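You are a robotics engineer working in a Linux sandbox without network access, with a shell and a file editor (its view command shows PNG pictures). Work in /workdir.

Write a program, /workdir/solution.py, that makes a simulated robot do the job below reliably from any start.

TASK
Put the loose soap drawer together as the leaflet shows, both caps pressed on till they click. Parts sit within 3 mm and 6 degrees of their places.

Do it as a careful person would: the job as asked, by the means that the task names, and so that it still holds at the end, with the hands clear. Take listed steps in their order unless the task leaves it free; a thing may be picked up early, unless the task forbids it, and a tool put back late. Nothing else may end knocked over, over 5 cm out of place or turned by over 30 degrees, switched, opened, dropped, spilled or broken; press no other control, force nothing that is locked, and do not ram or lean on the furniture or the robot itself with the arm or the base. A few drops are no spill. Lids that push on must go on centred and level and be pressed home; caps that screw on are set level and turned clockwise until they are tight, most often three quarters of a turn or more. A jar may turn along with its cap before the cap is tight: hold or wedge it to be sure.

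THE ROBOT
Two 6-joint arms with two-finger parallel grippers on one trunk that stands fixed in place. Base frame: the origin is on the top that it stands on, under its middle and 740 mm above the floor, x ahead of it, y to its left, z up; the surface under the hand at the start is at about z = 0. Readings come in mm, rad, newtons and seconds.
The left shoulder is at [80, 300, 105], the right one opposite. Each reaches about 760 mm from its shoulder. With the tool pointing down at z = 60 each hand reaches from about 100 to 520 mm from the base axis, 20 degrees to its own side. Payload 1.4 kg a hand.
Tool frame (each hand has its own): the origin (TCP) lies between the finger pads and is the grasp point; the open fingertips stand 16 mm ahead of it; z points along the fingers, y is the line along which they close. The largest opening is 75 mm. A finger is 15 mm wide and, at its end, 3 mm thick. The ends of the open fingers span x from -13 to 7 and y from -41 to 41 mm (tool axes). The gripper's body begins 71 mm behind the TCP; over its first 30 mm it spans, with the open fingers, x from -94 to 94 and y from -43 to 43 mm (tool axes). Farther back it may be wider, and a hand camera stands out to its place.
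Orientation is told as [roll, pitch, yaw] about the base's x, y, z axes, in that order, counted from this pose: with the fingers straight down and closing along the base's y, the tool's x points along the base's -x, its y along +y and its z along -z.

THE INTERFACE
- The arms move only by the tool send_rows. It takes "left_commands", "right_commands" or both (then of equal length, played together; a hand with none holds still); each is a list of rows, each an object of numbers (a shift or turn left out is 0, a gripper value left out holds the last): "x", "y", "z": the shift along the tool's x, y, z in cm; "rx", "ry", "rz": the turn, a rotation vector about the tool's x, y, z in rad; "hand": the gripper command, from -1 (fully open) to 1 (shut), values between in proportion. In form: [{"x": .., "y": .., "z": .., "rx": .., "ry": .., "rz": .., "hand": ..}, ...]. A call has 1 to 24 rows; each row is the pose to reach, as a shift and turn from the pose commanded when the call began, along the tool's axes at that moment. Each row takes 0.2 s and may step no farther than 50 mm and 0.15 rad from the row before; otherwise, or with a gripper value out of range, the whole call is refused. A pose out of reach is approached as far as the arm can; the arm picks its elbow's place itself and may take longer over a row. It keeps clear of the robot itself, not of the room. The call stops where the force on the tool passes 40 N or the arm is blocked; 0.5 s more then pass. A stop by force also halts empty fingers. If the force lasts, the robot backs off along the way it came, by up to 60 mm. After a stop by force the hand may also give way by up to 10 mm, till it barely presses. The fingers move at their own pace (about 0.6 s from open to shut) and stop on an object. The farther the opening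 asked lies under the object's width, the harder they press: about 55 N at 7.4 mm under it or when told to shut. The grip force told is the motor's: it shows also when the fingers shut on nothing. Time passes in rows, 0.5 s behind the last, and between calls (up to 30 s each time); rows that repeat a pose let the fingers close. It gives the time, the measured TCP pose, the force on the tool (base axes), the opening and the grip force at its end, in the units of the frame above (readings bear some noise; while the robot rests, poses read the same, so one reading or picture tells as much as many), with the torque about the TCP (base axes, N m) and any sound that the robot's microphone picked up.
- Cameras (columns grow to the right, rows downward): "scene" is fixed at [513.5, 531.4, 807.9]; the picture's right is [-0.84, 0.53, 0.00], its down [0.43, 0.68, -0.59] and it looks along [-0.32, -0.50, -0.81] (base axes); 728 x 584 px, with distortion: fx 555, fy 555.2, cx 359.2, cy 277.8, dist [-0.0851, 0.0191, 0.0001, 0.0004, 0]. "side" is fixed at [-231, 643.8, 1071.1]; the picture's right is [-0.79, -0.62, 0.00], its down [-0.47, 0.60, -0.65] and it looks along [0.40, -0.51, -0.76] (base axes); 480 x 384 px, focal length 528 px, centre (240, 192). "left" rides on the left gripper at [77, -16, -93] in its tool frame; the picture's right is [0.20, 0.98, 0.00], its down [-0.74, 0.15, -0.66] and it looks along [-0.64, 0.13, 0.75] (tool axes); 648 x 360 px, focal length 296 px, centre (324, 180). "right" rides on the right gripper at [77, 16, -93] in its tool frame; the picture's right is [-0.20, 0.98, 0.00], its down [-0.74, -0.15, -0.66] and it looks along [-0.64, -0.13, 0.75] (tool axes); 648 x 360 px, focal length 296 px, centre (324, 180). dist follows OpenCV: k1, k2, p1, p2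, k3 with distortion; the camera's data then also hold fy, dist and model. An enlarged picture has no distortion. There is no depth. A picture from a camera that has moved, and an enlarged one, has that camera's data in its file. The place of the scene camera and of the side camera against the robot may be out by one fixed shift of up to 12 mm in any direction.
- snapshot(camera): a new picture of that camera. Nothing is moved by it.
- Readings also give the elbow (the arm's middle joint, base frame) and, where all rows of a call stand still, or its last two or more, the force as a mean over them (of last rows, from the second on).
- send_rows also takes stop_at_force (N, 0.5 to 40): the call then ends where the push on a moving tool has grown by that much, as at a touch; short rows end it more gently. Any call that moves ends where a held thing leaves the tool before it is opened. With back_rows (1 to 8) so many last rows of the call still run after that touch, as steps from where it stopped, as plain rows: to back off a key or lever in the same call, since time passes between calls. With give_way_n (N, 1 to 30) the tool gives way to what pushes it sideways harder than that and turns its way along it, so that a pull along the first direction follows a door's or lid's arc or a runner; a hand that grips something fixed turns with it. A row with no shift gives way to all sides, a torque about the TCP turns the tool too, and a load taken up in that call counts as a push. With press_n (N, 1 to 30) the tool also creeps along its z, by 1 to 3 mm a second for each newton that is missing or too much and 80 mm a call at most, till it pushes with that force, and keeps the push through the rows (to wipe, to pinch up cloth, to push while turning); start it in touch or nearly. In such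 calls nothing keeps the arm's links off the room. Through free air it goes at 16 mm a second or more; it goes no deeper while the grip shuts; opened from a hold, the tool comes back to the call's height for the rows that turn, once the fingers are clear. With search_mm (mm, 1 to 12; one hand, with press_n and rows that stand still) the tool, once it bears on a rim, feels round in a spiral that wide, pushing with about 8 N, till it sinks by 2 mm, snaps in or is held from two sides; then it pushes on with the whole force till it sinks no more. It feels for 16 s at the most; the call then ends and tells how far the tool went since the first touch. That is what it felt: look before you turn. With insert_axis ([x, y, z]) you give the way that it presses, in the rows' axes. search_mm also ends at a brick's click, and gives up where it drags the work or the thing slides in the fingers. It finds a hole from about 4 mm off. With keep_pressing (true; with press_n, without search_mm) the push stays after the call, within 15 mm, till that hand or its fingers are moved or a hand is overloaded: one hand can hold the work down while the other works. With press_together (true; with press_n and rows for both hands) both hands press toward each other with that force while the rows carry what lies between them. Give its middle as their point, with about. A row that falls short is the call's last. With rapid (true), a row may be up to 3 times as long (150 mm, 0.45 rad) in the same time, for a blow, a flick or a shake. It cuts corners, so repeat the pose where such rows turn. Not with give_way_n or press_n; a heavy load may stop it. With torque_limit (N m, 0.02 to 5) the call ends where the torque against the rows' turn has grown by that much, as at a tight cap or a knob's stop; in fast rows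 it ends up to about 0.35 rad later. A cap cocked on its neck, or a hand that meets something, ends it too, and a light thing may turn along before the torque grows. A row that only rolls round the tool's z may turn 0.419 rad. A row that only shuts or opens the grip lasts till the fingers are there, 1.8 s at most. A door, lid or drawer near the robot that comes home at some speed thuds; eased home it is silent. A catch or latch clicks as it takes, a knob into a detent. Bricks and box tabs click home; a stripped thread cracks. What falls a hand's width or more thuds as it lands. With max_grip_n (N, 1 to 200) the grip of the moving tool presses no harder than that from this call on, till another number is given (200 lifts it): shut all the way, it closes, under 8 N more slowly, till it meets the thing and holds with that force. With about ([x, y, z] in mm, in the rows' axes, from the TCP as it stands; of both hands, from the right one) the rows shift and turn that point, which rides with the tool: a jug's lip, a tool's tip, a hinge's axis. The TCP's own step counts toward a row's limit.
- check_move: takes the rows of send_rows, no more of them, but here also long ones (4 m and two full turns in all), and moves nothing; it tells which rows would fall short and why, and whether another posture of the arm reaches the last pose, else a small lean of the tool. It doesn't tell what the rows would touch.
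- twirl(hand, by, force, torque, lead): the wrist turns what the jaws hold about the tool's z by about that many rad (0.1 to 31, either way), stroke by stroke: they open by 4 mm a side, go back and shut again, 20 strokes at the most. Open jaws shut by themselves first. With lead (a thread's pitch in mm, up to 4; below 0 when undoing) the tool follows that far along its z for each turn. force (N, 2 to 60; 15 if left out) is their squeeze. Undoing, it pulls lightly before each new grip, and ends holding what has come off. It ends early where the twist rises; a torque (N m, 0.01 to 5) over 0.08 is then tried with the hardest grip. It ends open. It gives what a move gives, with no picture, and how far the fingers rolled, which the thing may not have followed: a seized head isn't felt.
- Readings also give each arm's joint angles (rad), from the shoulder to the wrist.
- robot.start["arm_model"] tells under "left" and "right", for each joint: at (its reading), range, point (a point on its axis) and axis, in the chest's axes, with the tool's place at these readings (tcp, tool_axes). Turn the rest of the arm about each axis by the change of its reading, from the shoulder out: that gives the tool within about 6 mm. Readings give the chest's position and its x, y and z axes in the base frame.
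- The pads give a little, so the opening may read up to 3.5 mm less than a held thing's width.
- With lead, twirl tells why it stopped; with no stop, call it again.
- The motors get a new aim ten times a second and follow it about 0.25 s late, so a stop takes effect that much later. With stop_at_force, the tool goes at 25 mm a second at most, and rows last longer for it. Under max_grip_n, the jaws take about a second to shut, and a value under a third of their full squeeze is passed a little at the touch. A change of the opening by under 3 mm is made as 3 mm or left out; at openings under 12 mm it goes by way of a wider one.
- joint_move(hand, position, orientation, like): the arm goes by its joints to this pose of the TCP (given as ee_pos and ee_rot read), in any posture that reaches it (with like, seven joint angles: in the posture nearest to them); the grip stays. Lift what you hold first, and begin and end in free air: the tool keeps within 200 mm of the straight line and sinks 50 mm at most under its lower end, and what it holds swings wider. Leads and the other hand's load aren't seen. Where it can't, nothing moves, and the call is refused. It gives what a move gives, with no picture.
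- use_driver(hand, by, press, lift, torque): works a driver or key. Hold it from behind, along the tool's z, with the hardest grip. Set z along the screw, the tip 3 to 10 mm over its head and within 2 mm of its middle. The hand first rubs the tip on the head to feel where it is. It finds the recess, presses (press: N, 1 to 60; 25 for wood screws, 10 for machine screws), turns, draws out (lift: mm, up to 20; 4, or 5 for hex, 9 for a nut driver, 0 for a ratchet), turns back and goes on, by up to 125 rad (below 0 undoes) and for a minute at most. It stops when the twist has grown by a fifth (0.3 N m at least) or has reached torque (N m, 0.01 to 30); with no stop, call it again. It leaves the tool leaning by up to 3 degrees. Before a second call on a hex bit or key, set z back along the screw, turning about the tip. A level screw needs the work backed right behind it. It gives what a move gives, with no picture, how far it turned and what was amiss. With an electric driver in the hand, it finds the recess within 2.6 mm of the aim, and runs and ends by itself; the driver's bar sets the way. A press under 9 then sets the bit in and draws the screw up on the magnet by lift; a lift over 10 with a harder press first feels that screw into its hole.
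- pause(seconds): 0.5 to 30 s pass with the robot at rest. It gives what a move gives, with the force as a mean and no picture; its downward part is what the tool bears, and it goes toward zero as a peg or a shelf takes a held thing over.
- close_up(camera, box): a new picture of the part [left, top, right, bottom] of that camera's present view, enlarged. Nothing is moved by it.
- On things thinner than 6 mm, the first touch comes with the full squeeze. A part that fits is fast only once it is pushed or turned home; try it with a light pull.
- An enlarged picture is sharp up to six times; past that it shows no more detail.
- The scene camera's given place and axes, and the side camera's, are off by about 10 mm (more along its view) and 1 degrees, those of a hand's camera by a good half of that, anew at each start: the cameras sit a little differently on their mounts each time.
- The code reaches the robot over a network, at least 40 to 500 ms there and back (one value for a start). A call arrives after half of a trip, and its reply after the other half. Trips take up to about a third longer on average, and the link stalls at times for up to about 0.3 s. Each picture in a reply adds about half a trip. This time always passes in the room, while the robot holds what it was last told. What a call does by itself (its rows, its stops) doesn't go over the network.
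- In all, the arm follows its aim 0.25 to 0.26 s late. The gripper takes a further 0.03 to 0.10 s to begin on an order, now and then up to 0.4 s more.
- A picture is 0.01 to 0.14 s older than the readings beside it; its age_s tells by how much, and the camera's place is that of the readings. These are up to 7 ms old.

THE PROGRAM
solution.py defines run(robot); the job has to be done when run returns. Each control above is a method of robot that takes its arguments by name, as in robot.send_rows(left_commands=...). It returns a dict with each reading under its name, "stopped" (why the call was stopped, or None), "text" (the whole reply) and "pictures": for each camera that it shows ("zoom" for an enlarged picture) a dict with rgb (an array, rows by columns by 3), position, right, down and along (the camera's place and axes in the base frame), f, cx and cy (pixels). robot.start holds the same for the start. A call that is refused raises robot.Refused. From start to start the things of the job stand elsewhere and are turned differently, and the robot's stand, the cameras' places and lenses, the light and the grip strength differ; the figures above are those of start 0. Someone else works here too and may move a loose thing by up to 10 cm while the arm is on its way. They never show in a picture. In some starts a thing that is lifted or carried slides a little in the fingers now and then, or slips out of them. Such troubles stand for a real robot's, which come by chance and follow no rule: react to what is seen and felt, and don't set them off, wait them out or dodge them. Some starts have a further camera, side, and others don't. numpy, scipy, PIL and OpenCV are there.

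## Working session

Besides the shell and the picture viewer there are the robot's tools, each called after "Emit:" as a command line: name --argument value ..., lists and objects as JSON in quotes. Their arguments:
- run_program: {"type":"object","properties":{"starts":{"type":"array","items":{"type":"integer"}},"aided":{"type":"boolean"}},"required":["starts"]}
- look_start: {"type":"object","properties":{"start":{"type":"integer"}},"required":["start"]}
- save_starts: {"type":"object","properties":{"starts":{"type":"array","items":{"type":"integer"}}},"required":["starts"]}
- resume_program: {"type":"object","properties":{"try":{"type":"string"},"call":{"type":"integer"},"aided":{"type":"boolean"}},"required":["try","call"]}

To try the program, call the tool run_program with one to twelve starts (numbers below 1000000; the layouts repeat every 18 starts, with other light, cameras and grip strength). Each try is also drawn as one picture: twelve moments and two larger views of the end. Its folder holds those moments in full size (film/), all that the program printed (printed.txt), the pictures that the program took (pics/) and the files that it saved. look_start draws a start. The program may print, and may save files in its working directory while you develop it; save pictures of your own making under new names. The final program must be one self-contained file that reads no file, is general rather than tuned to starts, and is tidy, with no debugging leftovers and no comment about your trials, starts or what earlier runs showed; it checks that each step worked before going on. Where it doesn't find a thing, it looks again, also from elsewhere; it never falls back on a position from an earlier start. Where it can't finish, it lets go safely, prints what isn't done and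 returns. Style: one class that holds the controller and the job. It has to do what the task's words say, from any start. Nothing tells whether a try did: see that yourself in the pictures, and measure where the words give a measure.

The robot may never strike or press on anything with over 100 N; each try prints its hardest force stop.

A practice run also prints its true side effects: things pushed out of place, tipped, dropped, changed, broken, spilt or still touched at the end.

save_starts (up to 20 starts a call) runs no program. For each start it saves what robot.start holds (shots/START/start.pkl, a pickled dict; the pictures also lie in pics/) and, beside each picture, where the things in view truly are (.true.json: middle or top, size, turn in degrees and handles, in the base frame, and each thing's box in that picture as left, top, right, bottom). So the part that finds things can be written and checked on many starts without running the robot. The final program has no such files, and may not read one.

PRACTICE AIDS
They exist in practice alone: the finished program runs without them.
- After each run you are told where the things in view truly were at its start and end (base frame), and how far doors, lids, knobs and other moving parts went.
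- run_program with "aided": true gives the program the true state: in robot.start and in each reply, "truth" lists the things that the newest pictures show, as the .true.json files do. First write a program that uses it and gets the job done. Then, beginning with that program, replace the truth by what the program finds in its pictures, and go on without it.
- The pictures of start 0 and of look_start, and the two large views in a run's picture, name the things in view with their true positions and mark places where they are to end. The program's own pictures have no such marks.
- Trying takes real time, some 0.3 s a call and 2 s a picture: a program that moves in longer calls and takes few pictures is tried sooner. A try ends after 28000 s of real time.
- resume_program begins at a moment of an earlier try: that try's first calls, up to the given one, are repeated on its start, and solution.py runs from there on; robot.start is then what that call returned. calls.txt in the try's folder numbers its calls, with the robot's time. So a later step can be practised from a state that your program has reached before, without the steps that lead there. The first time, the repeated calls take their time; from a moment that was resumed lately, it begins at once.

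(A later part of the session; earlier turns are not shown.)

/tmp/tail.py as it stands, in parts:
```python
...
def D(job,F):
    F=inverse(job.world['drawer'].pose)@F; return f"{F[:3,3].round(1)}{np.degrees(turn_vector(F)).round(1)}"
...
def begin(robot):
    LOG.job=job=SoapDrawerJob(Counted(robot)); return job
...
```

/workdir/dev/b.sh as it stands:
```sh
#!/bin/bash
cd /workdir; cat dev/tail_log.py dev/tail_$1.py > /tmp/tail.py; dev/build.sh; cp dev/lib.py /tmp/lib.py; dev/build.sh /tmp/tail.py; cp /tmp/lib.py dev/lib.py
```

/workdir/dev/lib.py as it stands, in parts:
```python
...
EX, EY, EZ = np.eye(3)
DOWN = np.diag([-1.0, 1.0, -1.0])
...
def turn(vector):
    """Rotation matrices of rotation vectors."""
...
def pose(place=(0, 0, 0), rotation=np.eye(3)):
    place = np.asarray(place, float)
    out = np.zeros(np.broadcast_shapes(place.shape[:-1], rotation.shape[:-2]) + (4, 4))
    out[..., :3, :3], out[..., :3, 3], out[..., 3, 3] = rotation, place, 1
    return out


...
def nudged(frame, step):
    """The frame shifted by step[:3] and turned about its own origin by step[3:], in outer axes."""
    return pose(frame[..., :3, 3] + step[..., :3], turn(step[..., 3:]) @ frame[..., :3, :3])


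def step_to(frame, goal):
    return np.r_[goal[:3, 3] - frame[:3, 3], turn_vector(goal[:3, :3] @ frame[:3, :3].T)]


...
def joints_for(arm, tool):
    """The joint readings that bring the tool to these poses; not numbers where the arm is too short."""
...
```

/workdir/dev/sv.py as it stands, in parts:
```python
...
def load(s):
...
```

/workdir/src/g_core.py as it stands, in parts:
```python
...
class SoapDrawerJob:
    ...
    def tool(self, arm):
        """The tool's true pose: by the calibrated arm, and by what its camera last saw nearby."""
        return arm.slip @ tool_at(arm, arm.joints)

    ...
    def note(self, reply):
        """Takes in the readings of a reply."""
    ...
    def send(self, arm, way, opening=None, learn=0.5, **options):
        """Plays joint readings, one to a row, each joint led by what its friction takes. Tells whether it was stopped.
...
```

Emit:
run_program --starts '[3,4,9,31]'

```text
start 3: the program ran to its end; ended at 289 s after 206 calls; force stops 0; side effects: none; picture: runs/013_start3/film.png
truly, at the start (base frame, mm): long divider middle [332.0, 204.0, 40.0], turned -89.0 degrees; short divider middle [390.0, 310.0, 40.0], turned -89.0 degrees; liquid gate middle [310.0, 308.0, 40.0], turned -89.0 degrees; softener cup middle [309.0, -97.0, 39.0], turned -89.0 degrees; prewash sieve middle [292.0, -284.0, 35.0], turned -100.0 degrees; level float middle [143.0, 254.0, 11.0], turned -157.0 degrees; drawer front panel middle [444.0, -159.0, 47.0], turned -89.0 degrees; siphon cap middle [360.0, -161.0, 33.0], turned -89.0 degrees; release catch middle [260.0, -206.0, 22.0], turned 57.0 degrees; soap drawer middle [346.0, 59.0, 42.0], turned -89.0 degrees; soap drawer parts board middle [336.0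, 59.0, 12.0], turned -89.0 degrees; soap drawer leaflet middle [599.0, 90.0, 133.0], turned -92.0 degrees; small yellow t-shirt middle [260.0, 544.0, 30.0], its own corners (two of the hem, then the upper outer ends) [[207.0, 527.0, 1.0], [218.0, 590.0, 1.0], [240.0, 639.0, 1.0], [305.0, 528.0, 1.0]], the middle of its top edge [247.0, 595.0, 33.0], 21% lying open
truly, at the end (base frame, mm): long divider middle [332.0, 204.0, 40.0], turned -89.0 degrees; short divider middle [390.0, 310.0, 40.0], turned -89.0 degrees; liquid gate middle [310.0, 308.0, 40.0], turned -89.0 degrees; softener cup middle [309.0, -97.0, 39.0], turned -89.0 degrees; prewash sieve middle [292.0, -284.0, 35.0], turned -100.0 degrees; level float middle [143.0, 254.0, 11.0], turned -157.0 degrees; drawer front panel middle [444.0, -159.0, 47.0], turned -89.0 degrees; siphon cap middle [360.0, -161.0, 33.0], turned -89.0 degrees; release catch middle [260.0, -206.0, 22.0], turned 57.0 degrees; hand towel middle [104.0, -535.0, 433.0], its own corners [[-17.0, -541.0, 305.0], [222.0, -543.0, 307.0], [220.0, -520.0, 315.0], [-14.0, -530.0, 316.0]], 6% lying open; soap drawer middle [346.0, 59.0, 42.0], turned -89.0 degrees; small yellow t-shirt middle [260.0, 544.0, 30.0], its own corners (two of the hem, then the upper outer ends) [[207.0, 527.0, 1.0], [218.0, 590.0, 1.0], [240.0, 639.0, 1.0], [305.0, 528.0, 1.0]], the middle of its top edge [247.0, 595.0, 33.0], 21% lying open; soap drawer parts board middle [336.0, 59.0, 12.0], turned -89.0 degrees; soap drawer leaflet middle [599.0, 90.0, 133.0], turned -92.0 degrees

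start 4: the program ran to its end; ended at 249 s after 206 calls; force stops 0; side effects: none; picture: runs/013_start4/film.png
truly, at the start (base frame, mm): long divider middle [295.0, 140.0, 40.0], turned -83.0 degrees; short divider middle [341.0, 252.0, 40.0], turned -83.0 degrees; liquid gate middle [261.0, 242.0, 40.0], turned -83.0 degrees; softener cup middle [268.0, -182.0, 39.0], turned 6.0 degrees; prewash sieve middle [309.0, -318.0, 38.0], turned 1.0 degrees; level float middle [116.0, 173.0, 11.0], turned 62.0 degrees; drawer front panel middle [445.0, -208.0, 47.0], turned -83.0 degrees; siphon cap middle [362.0, -219.0, 33.0], turned -83.0 degrees; release catch middle [395.0, -274.0, 22.0], turned 53.0 degrees; small yellow t-shirt middle [186.0, 471.0, 30.0], its own corners (two of the hem, then the upper outer ends) [[135.0, 448.0, 1.0], [139.0, 512.0, 1.0], [156.0, 563.0, 1.0], [233.0, 459.0, 1.0]], the middle of its top edge [168.0, 520.0, 33.0], 21% lying open; soap drawer middle [324.0, -2.0, 42.0], turned -83.0 degrees; soap drawer parts board middle [314.0, -3.0, 12.0], turned -83.0 degrees; soap drawer leaflet middle [585.0, -21.0, 133.0], turned -84.0 degrees
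truly, at the end (base frame, mm): long divider middle [295.0, 140.0, 40.0], turned -83.0 degrees; short divider middle [341.0, 252.0, 40.0], turned -83.0 degrees; liquid gate middle [261.0, 242.0, 40.0], turned -83.0 degrees; softener cup middle [268.0, -182.0, 39.0], turned 6.0 degrees; prewash sieve middle [309.0, -318.0, 38.0], turned 1.0 degrees; level float middle [116.0, 173.0, 11.0], turned 62.0 degrees; drawer front panel middle [445.0, -208.0, 47.0], turned -83.0 degrees; siphon cap middle [362.0, -219.0, 33.0], turned -83.0 degrees; release catch middle [395.0, -274.0, 22.0], turned 53.0 degrees; small yellow t-shirt middle [186.0, 471.0, 30.0], its own corners (two of the hem, then the upper outer ends) [[135.0, 448.0, 1.0], [139.0, 512.0, 1.0], [156.0, 563.0, 1.0], [233.0, 459.0, 1.0]], the middle of its top edge [168.0, 520.0, 33.0], 21% lying open; hand towel middle [148.0, -619.0, 433.0], its own corners [[29.0, -637.0, 305.0], [266.0, -614.0, 307.0], [261.0, -591.0, 315.0], [31.0, -626.0, 316.0]], 6% lying open; soap drawer middle [324.0, -2.0, 42.0], turned -83.0 degrees; soap drawer parts board middle [314.0, -3.0, 12.0], turned -83.0 degrees; soap drawer leaflet middle [585.0, -21.0, 133.0], turned -84.0 degrees

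start 9: the program ran to its end; ended at 264 s after 206 calls; force stops 0; side effects: none; picture: runs/013_start9/film.png
truly, at the start (base frame, mm): long divider middle [423.0, 192.0, 40.0], turned -101.0 degrees; short divider middle [502.0, 284.0, 40.0], turned -101.0 degrees; liquid gate middle [423.0, 299.0, 40.0], turned -101.0 degrees; softener cup middle [313.0, -104.0, 39.0], turned 177.0 degrees; prewash sieve middle [286.0, -209.0, 38.0], turned -101.0 degrees; level float middle [309.0, 398.0, 11.0], turned -103.0 degrees; drawer front panel middle [457.0, -186.0, 47.0], turned -101.0 degrees; siphon cap middle [386.0, -92.0, 22.0], turned -34.0 degrees; release catch middle [353.0, -319.0, 9.0], turned -5.0 degrees; small yellow t-shirt middle [423.0, 540.0, 30.0], its own corners (two of the hem, then the upper outer ends) [[367.0, 534.0, 1.0], [391.0, 593.0, 1.0], [423.0, 637.0, 1.0], [464.0, 514.0, 1.0]], the middle of its top edge [421.0, 592.0, 33.0], 21% lying open; soap drawer middle [406.0, 48.0, 42.0], turned -101.0 degrees; soap drawer parts board middle [396.0, 49.0, 12.0], turned -101.0 degrees; soap drawer leaflet middle [654.0, 6.0, 133.0], turned -100.0 degrees
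truly, at the end (base frame, mm): long divider middle [423.0, 192.0, 40.0], turned -101.0 degrees; short divider middle [502.0, 284.0, 40.0], turned -101.0 degrees; liquid gate middle [423.0, 299.0, 40.0], turned -101.0 degrees; softener cup middle [313.0, -104.0, 39.0], turned 177.0 degrees; prewash sieve middle [286.0, -209.0, 38.0], turned -101.0 degrees; level float middle [309.0, 398.0, 11.0], turned -103.0 degrees; drawer front panel middle [457.0, -186.0, 47.0], turned -101.0 degrees; siphon cap middle [386.0, -92.0, 22.0], turned -34.0 degrees; release catch middle [353.0, -319.0, 9.0], turned -5.0 degrees; hand towel middle [47.0, -483.0, 433.0], its own corners [[-73.0, -464.0, 305.0], [160.0, -516.0, 307.0], [162.0, -493.0, 315.0], [-68.0, -454.0, 316.0]], 6% lying open; small yellow t-shirt middle [423.0, 540.0, 30.0], its own corners (two of the hem, then the upper outer ends) [[367.0, 534.0, 1.0], [391.0, 593.0, 1.0], [423.0, 637.0, 1.0], [464.0, 514.0, 1.0]], the middle of its top edge [421.0, 592.0, 33.0], 21% lying open; soap drawer middle [406.0, 48.0, 42.0], turned -101.0 degrees; soap drawer parts board middle [396.0, 49.0, 12.0], turned -101.0 degrees

start 31: the program ran to its end; ended at 263 s after 206 calls; force stops 0; side effects: none; picture: runs/013_start31/film.png
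truly, at the start (base frame, mm): long divider middle [355.0, 214.0, 40.0], turned -174.0 degrees; short divider middle [383.0, 268.0, 40.0], turned -87.0 degrees; liquid gate middle [303.0, 265.0, 40.0], turned -87.0 degrees; softener cup middle [259.0, -145.0, 39.0], turned 158.0 degrees; prewash sieve middle [266.0, -266.0, 38.0], turned 137.0 degrees; level float middle [137.0, 284.0, 11.0], turned -68.0 degrees; drawer front panel middle [448.0, -199.0, 47.0], turned -87.0 degrees; siphon cap middle [407.0, -102.0, 21.0], turned -61.0 degrees; release catch middle [449.0, -350.0, 10.0], turned 125.0 degrees; soap drawer leaflet middle [592.0, 108.0, 133.0], turned -89.0 degrees; small yellow t-shirt middle [247.0, 499.0, 30.0], its own corners (two of the hem, then the upper outer ends) [[194.0, 481.0, 1.0], [203.0, 544.0, 1.0], [225.0, 594.0, 1.0], [292.0, 484.0, 1.0]], the middle of its top edge [233.0, 550.0, 33.0], 21% lying open; soap drawer middle [344.0, 16.0, 42.0], turned -87.0 degrees; soap drawer parts board middle [334.0, 16.0, 12.0], turned -87.0 degrees
truly, at the end (base frame, mm): long divider middle [355.0, 214.0, 40.0], turned -174.0 degrees; short divider middle [383.0, 268.0, 40.0], turned -87.0 degrees; liquid gate middle [303.0, 265.0, 40.0], turned -87.0 degrees; softener cup middle [259.0, -145.0, 39.0], turned 158.0 degrees; prewash sieve middle [266.0, -266.0, 38.0], turned 137.0 degrees; level float middle [137.0, 284.0, 11.0], turned -68.0 degrees; drawer front panel middle [448.0, -199.0, 47.0], turned -87.0 degrees; siphon cap middle [407.0, -102.0, 21.0], turned -61.0 degrees; release catch middle [449.0, -350.0, 10.0], turned 125.0 degrees; small yellow t-shirt middle [247.0, 499.0, 30.0], its own corners (two of the hem, then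 the upper outer ends) [[194.0, 481.0, 1.0], [203.0, 544.0, 1.0], [225.0, 594.0, 1.0], [292.0, 484.0, 1.0]], the middle of its top edge [233.0, 550.0, 33.0], 21% lying open; hand towel middle [118.0, -583.0, 433.0], its own corners [[-3.0, -592.0, 305.0], [236.0, -589.0, 307.0], [232.0, -566.0, 315.0], [-1.0, -581.0, 316.0]], 6% lying open; soap drawer middle [344.0, 16.0, 42.0], turned -87.0 degrees; soap drawer parts board middle [334.0, 16.0, 12.0], turned -87.0 degrees; soap drawer leaflet middle [592.0, 108.0, 133.0], turned -89.0 degrees
```

```bash
cd /workdir && cat > dev/fr3.py <<'E'
import pickle,numpy as np,sys,glob
np.set_printoptions(precision=1,suppress=True,linewidth=200)
for f in sorted(glob.glob(sys.argv[1]+'*/data.pkl')):
    L=pickle.load(open(f,'rb')); print(f)
    for hand in('left','right'):
        M=[l for l in L if l[0]==hand]
        k=np.array([l[1] for l in M]); d=np.array([l[3]-l[2] for l in M])*1000; e=np.array([l[3]-l[4] for l in M])*1000; S=np.array([l[6] for l in M])
        big=np.abs(d)>6
        print(hand,'dF',(e*np.sign(d)*big).sum(0)/big.sum(0),'sd',e.std(0),'stops',sum(bool(l[7]) for l in M),'Fsd',np.array([l[8] for l in M]).std(0))
        print('   xy rms',[np.sqrt((S[k==i,:2]**2).sum(1).mean()).round(1) for i in range(5)],'z',[np.sqrt((S[k==i,2]**2).mean()).round(1) for i in range(5)],'deg',[np.degrees(np.sqrt((S[k==i,3:]**2).sum(1).mean())).round(2) for i in range(5)])
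        R=np.array([[l[6],l[9],l[10]] for l in M if len(l)>9]); print('   creep',np.sqrt((np.diff(R[:,:,:3],axis=1)**2).sum(-1).mean(0)).round(2).tolist())
E
python dev/fr3.py runs/013
```

```text
runs/013_start3/data.pkl
left dF [-1.6  0.6  0.8  3.  -0.  -2.2] sd [2.8 3.  4.3 4.6 2.9 4. ] stops 0 Fsd [0.9 0.8 0.8]
   xy rms [np.float64(1.2), np.float64(1.2), np.float64(1.2), np.float64(1.3), np.float64(1.3)] z [np.float64(0.6), np.float64(0.3), np.float64(0.6), np.float64(0.7), np.float64(0.6)] deg [np.float64(0.45), np.float64(0.33), np.float64(0.25), np.float64(0.3), np.float64(0.34)]
   creep [0.84, 0.0]
right dF [-2.   0.5  0.4  0.8  0.5 -0.8] sd [2.5 3.  3.6 3.8 3.2 3.3] stops 0 Fsd [1.  1.  0.7]
   xy rms [np.float64(1.4), np.float64(1.0), np.float64(1.0), np.float64(1.1), np.float64(1.2)] z [np.float64(1.2), np.float64(0.8), np.float64(0.9), np.float64(0.9), np.float64(0.6)] deg [np.float64(0.4), np.float64(0.34), np.float64(0.26), np.float64(0.26), np.float64(0.27)]
   creep [0.82, 0.0]
runs/013_start31/data.pkl
left dF [-0.9 -0.3 -0.5  1.8  2.5 -2.1] sd [2.7 2.6 3.6 4.  2.6 3.5] stops 0 Fsd [1.  0.8 0.8]
   xy rms [np.float64(1.4), np.float64(1.0), np.float64(1.0), np.float64(1.3), np.float64(1.4)] z [np.float64(0.7), np.float64(0.7), np.float64(0.6), np.float64(0.7), np.float64(0.9)] deg [np.float64(0.38), np.float64(0.31), np.float64(0.25), np.float64(0.29), np.float64(0.3)]
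   creep [0.85, 0.02]
right dF [-1.7  0.1 -0.7  1.3  1.1  0.4] sd [2.6 3.1 4.6 4.2 3.  3.2] stops 0 Fsd [0.9 0.9 0.8]
   xy rms [np.float64(1.7), np.float64(1.3), np.float64(1.2), np.float64(1.0), np.float64(1.5)] z [np.float64(0.9), np.float64(0.6), np.float64(0.6), np.float64(0.8), np.float64(0.7)] deg [np.float64(0.38), np.float64(0.36), np.float64(0.28), np.float64(0.25), np.float64(0.33)]
   creep [0.68, 0.0]
runs/013_start4/data.pkl
left dF [-0.7  0.4  1.5  2.4  1.6  0.4] sd [2.9 2.4 4.7 4.2 2.9 3.1] stops 0 Fsd [0.9 0.8 0.7]
   xy rms [np.float64(1.4), np.float64(1.0), np.float64(1.1), np.float64(1.5), np.float64(1.0)] z [np.float64(0.6), np.float64(0.8), np.float64(0.7), np.float64(1.1), np.float64(0.6)] deg [np.float64(0.43), np.float64(0.29), np.float64(0.25), np.float64(0.3), np.float64(0.21)]
   creep [0.97, 0.0]
right dF [-0.6  0.6  1.2  0.9  1.5 -0.6] sd [3.  3.6 5.6 5.1 3.  3.6] stops 0 Fsd [1.  0.9 0.7]
   xy rms [np.float64(1.4), np.float64(1.2), np.float64(1.1), np.float64(1.2), np.float64(1.6)] z [np.float64(1.5), np.float64(0.9), np.float64(0.6), np.float64(1.0), np.float64(0.8)] deg [np.float64(0.37), np.float64(0.31), np.float64(0.26), np.float64(0.4), np.float64(0.32)]
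   creep [0.8, 0.0]
runs/013_start9/data.pkl
left dF [-0.8 -0.8  1.   1.4  1.2 -1.4] sd [2.6 3.2 4.4 4.1 2.6 3.8] stops 0 Fsd [1.  0.8 0.8]
   xy rms [np.float64(1.2), np.float64(0.9), np.float64(1.0), np.float64(0.9), np.float64(1.5)] z [np.float64(0.7), np.float64(0.5), np.float64(0.7), np.float64(0.9), np.float64(0.6)] deg [np.float64(0.34), np.float64(0.35), np.float64(0.24), np.float64(0.23), np.float64(0.29)]
   creep [0.86, 0.02]
right dF [-2.2  0.2 -0.3 -0.1  2.3 -0.5] sd [2.9 3.2 4.7 4.9 2.9 2.8] stops 0 Fsd [1.  0.9 0.7]
   xy rms [np.float64(1.6), np.float64(1.1), np.float64(1.2), np.float64(1.3), np.float64(1.2)] z [np.float64(0.6), np.float64(0.6), np.float64(1.0), np.float64(0.4), np.float64(0.6)] deg [np.float64(0.39), np.float64(0.32), np.float64(0.27), np.float64(0.21), np.float64(0.29)]
   creep [0.82, 0.02]
```

```bash
cd /workdir && cat > dev/fr4.py <<'E'
import pickle,numpy as np,sys,glob
np.set_printoptions(precision=2,suppress=True,linewidth=200)
R=[];D=[]
for f in sorted(glob.glob(sys.argv[1]+'*/data.pkl')):
    for l in pickle.load(open(f,'rb')):
        if len(l)>9: R.append([l[6],l[9],l[10]]); D.append(l[5])
R=np.array(R);D=np.array(D)
print('rms',np.sqrt((R[:,:,:3]**2).mean(0)))
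c=R[:,0,:3]-R[:,1,:3]
print('creep vs err',(c*R[:,0,:3]).sum()/(R[:,0,:3]**2).sum(),'vs dir',(c*D[:,:3]/np.linalg.norm(D[:,:3],axis=1,keepdims=True)).sum(1).mean())
print(np.percentile(np.linalg.norm(c,axis=1),[10,25,50,75,90,99]))
E
python dev/fr4.py runs/013
cat > dev/tail_f.py <<'E'
def run(robot):
    job=begin(robot); rng=np.random.default_rng(1); arm=job.arms[0]; out={}
    T=pose([330,200,170],turn(-0.35*EY)@turn(-0.2*EX)@DOWN); q=joints_for(arm,T)
    job.send(arm,np.linspace(arm.joints,q,20)[1:],None,0.9)
    for k in range(90):
        n=[0,2,5][k%3]
        goal=nudged(T,np.r_[rng.normal(size=3)*2,rng.normal(size=3)*0.005])
        job.send(arm,[joints_for(arm,goal)]*(1+n))
        a=step_to(job.tool(arm),goal)[:3]
        job.note(robot.pause(seconds=0.5)); b=step_to(job.tool(arm),goal)[:3]
        out.setdefault(n,[]).append([a,b,a-b])
    for n,v in out.items(): print(n,np.sqrt((np.array(v)**2).sum(2).mean(0)))
E
sed -i 's/^FRICTION = .*/FRICTION = np.array([1.2, 3.0, 3.3, 11.5, 10.3, 10.2]) \/ 1000      # how far each joint trails its aim/' src/g_core.py; dev/b.sh f
```

```text
rms [[0.97 0.98 0.82]
 [1.09 0.95 0.8 ]
 [1.09 0.95 0.8 ]]
creep vs err 0.10388248547682588 vs dir 0.13415983567765746
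[0.24 0.46 0.67 1.   1.31 1.81]
```

Emit:
run_program --starts '[4]'

```text
start 4: the program ran to its end; ended at 221 s after 181 calls; force stops 0; side effects: none; picture: runs/014_start4/film.png
truly, at the start (base frame, mm): long divider middle [295.0, 140.0, 40.0], turned -83.0 degrees; short divider middle [341.0, 252.0, 40.0], turned -83.0 degrees; liquid gate middle [261.0, 242.0, 40.0], turned -83.0 degrees; softener cup middle [268.0, -182.0, 39.0], turned 6.0 degrees; prewash sieve middle [309.0, -318.0, 38.0], turned 1.0 degrees; level float middle [116.0, 173.0, 11.0], turned 62.0 degrees; drawer front panel middle [445.0, -208.0, 47.0], turned -83.0 degrees; siphon cap middle [362.0, -219.0, 33.0], turned -83.0 degrees; release catch middle [395.0, -274.0, 22.0], turned 53.0 degrees; small yellow t-shirt middle [186.0, 471.0, 30.0], its own corners (two of the hem, then the upper outer ends) [[135.0, 448.0, 1.0], [139.0, 512.0, 1.0], [156.0, 563.0, 1.0], [233.0, 459.0, 1.0]], the middle of its top edge [168.0, 520.0, 33.0], 21% lying open; soap drawer middle [324.0, -2.0, 42.0], turned -83.0 degrees; soap drawer parts board middle [314.0, -3.0, 12.0], turned -83.0 degrees; soap drawer leaflet middle [585.0, -21.0, 133.0], turned -84.0 degrees
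truly, at the end (base frame, mm): long divider middle [295.0, 140.0, 40.0], turned -83.0 degrees; short divider middle [341.0, 252.0, 40.0], turned -83.0 degrees; liquid gate middle [261.0, 242.0, 40.0], turned -83.0 degrees; softener cup middle [268.0, -182.0, 39.0], turned 6.0 degrees; prewash sieve middle [309.0, -318.0, 38.0], turned 1.0 degrees; level float middle [116.0, 173.0, 11.0], turned 62.0 degrees; drawer front panel middle [445.0, -208.0, 47.0], turned -83.0 degrees; siphon cap middle [362.0, -219.0, 33.0], turned -83.0 degrees; release catch middle [395.0, -274.0, 22.0], turned 53.0 degrees; soap drawer middle [324.0, -2.0, 42.0], turned -83.0 degrees; soap drawer parts board middle [314.0, -3.0, 12.0], turned -83.0 degrees; soap drawer leaflet middle [585.0, -21.0, 133.0], turned -84.0 degrees; small yellow t-shirt middle [186.0, 471.0, 30.0], its own corners (two of the hem, then the upper outer ends) [[135.0, 448.0, 1.0], [139.0, 512.0, 1.0], [156.0, 563.0, 1.0], [233.0, 459.0, 1.0]], the middle of its top edge [168.0, 520.0, 33.0], 21% lying open
0 [1.48 1.68 1.04]
2 [1.54 1.58 0.2 ]
5 [1.54 1.54 0.  ]
```

```bash
cd /workdir && cat >> dev/fr4.py <<'E'
S=[];K=[];E=[];Dq=[]
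for f in sorted(glob.glob(sys.argv[1]+'*/data.pkl')):
    for l in pickle.load(open(f,'rb')): S.append(l[6]); K.append(l[1]); E.append(l[3]-l[4]); Dq.append(l[3]-l[2])
S=np.array(S);K=np.array(K);E=np.array(E)*1000
for k in range(1,5):
    i=np.flatnonzero(K==k); print(k,'slope xyz',(S[i]*S[i-1]).sum(0)[:3]/(S[i-1]**2).sum(0)[:3],'joints',(E[i]*E[i-1]).sum(0)/(E[i-1]**2).sum(0),'sd',E[i].std(0))
i=np.flatnonzero(K==3); r=np.hypot(*S[:,:2].T)
for lo,hi in((0,0.6),(0.6,1),(1,1.5),(1.5,9)):
    m=i[(r[i-1]>lo)&(r[i-1]<hi)]; print(lo,hi,len(m),np.sqrt((r[m]**2).mean()))
print(np.corrcoef(E.T))
E
python dev/fr4.py runs/013 | tail -14
```

```text
1 slope xyz [-0.14 -0.21  0.01] joints [-0.47  0.02  0.09  0.    0.1  -0.02] sd [2.58 2.8  4.26 4.37 2.89 3.33]
2 slope xyz [-0.18 -0.41 -0.14] joints [-0.57 -0.01 -0.06  0.04 -0.05 -0.14] sd [2.68 2.59 3.55 2.87 2.41 2.92]
3 slope xyz [-0.22 -0.54 -0.07] joints [-0.66 -0.05  0.12  0.22 -0.   -0.29] sd [2.79 2.73 4.9  3.91 2.22 2.88]
4 slope xyz [ 0.09 -0.49  0.08] joints [-0.56  0.08 -0.04  0.26 -0.21 -0.42] sd [3.07 2.7  3.52 4.09 2.27 3.35]
0 0.6 26 1.022794045125616
0.6 1 25 1.1072991501105425
1 1.5 31 1.360072166742574
1.5 9 14 1.3445149615261516
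[[ 1.   -0.04  0.03 -0.05 -0.3  -0.39]
 [-0.04  1.   -0.76  0.48 -0.03  0.02]
 [ 0.03 -0.76  1.   -0.7   0.   -0.05]
 [-0.05  0.48 -0.7   1.    0.07  0.06]
 [-0.3  -0.03  0.    0.07  1.    0.28]
 [-0.39  0.02 -0.05  0.06  0.28  1.  ]]
```

View /workdir/runs/010_start3/m20.jpg

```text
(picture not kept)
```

```bash
cd /workdir && grep -v glide runs/010_start3/printed.txt | cut -c1-220 | tail -45; sed -n '/def send/,/def carry/p' src/g_core.py | head -5
```

```text
 118.5#47  i1 long divider 0.80/266 lead 31
 118.5#47 inspected long divider [ -9.9 145.1   0.2][ 0.2 -0.2 -0.3] 0.8 31
 118.5#47 way long divider left insert 0.7 0.0
 118.5#47 take left long divider [-5.  0. 53.] [ 0.17  0.   -0.98] 4
 124.3#50  m2 ['l', 'l'] 0.85/316 moved 1.2 [-10.1 145.    1.1][ 0.2 -0.3  0. ] [(0.86), (0.86)]
 127.7#52  m3 ['l'] 0.86/227 moved 0.5 [-10.3 144.9   1. ][ 0.1 -0.1  0. ] [(0.88)]
 134.8#58 SETBACK the left hand has met something on its way to the long divider
 143.8#65  i4 long divider 0.77/279 lead 40
 143.8#65 inspected long divider [ -9.8 145.1   0.3][ 0.2 -0.1  0.1] 0.77 40
 143.8#65 way long divider left insert 0.7 0.0
 143.8#65 take left long divider [-5.  0. 53.] [ 0.17  0.   -0.98] 4
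 149.3#68  m5 ['l', 'l'] 0.85/319 moved 1.1 [ -9.9 144.9   1. ][ 0.1 -0.2  0.1] [(0.84), (0.84)]
 152.8#70  m6 ['l'] 0.89/220 moved 0.6 [-10.3 144.9   1.3][ 0.1 -0.2 -0. ] [(0.89)]
 161.4#77 got 3.0
 163.0#78 way long divider left insert 0.4 0.0
 163.0#78 insert
 174.7#87  m7 ['r', 's', 'r', 's'] 0.88/670 moved 1.3 [-3.4 -9.4 70.4][ 0.1  0.7 -0.4] [(0.87), (0.92), (0.87), (0.92)]
 182.8#96  m8 ['r', 's', 'r', 's'] 0.89/700 moved 1.4 [  0.3 -12.3  63.9][ 0.  -0.   0.2] [(0.87), (0.91), (0.87), (0.91)]
 190.1#105  m9 ['r', 's', 'r', 's'] 0.89/690 moved 1.2 [  1.3 -13.1  64.4][-0.2 -0.5 -0.5] [(0.87), (0.91), (0.87), (0.91)]
 197.4#114  m10 ['r', 's', 'r', 's'] 0.88/698 moved 1.3 [  1.1 -13.1  63.7][ 0.1 -0.1 -0.2] [(0.86), (0.91), (0.86), (0.91)]
 204.8#123  m11 ['r', 's', 'r', 's'] 0.89/691 moved 0.9 [  2.5 -14.4  63.2][-0.3 -0.6  0.2] [(0.86), (0.91), (0.86), (0.91)]
 212.2#132  m12 ['r', 's', 'r', 's'] 0.89/697 moved 0.7 [ -0.9 -11.1  61.7][-0.1  0.3  0.2] [(0.87), (0.92), (0.87), (0.92)]
 219.5#141  m13 ['r', 's', 'r', 's'] 0.88/694 moved 1.0 [  0.2 -11.7  61.1][ 0.   0.4 -0.2] [(0.86), (0.91), (0.86), (0.91)]
 219.5#141  lower
 228.4#145  let_go
 231.6#147  check
 231.6#150   m14 ['l', 's', 's'] 0.90/453 moved 1.6 [  0.5 -11.9   4.2][-0.2 -0.1  0.1] [(0.81), (0.89), (0.89)]
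 242.8#156  i15 liquid gate 0.90/185 lead 25
 242.8#156 inspected liquid gate [-30.2 250.1   0.4][  -0.1   -0.2 -179.9] 0.9 25
 242.8#156 way liquid gate left insert 0.8 0.0
 242.8#156 take left liquid gate [ 0.  2. 53.] [ 0.   -0.17 -0.98] 4
 252.2#160  m16 ['l', 'l'] 0.76/220 moved 0.5 [-30.2 250.    0.2][  -0.3    0.2 -179.9] [(0.85), (0.85)]
 255.5#161 SETBACK the left hand has met something on its way to the liquid gate
 265.9#168  i17 liquid gate 0.78/207 lead 30
 265.9#168 inspected liquid gate [-29.8 250.6  -0.6][  -0.2    0.  -179.9] 0.78 30
 265.9#168 way liquid gate left insert 0.8 0.0
 265.9#168 take left liquid gate [ 0.  2. 53.] [ 0.   -0.17 -0.98] 4
 274.3#172  m18 ['l', 'l'] 0.82/196 moved 0.8 [-30.2 250.2  -0.2][  -0.3    0.2 -179.9] [(0.89), (0.89)]
 277.6#174  m19 ['l'] 0.79/128 moved 0.4 [-30. 250.  -0.][  -0.2    0.1 -179.9] [(0.88)]
 281.9#177 got 3.0
 283.5#178 way liquid gate left insert 0.5 0.0
 283.5#178 insert
 293.4#187  m20 ['l', 'r', 'r', 'l'] 0.43/463 moved None [45.8 34.5 71.4][0.8 0.9 0.5] [(0.81), (0.81), (0.81), (0.81)]
 293.4#187 SETBACK the liquid gate is not seen where it should be
 293.4#187 cpu 43.355238686
    def send(self, arm, way, opening=None, learn=0.5, **options):
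        """Plays joint readings, one to a row, each joint led by what its friction takes. Tells whether it was stopped.

        Of what the arm then falls short, the share to learn is put down to its weight, and made up from now on."""
        aims, base = [], tool_at(arm.nominal, arm.joints + arm.lead)
```

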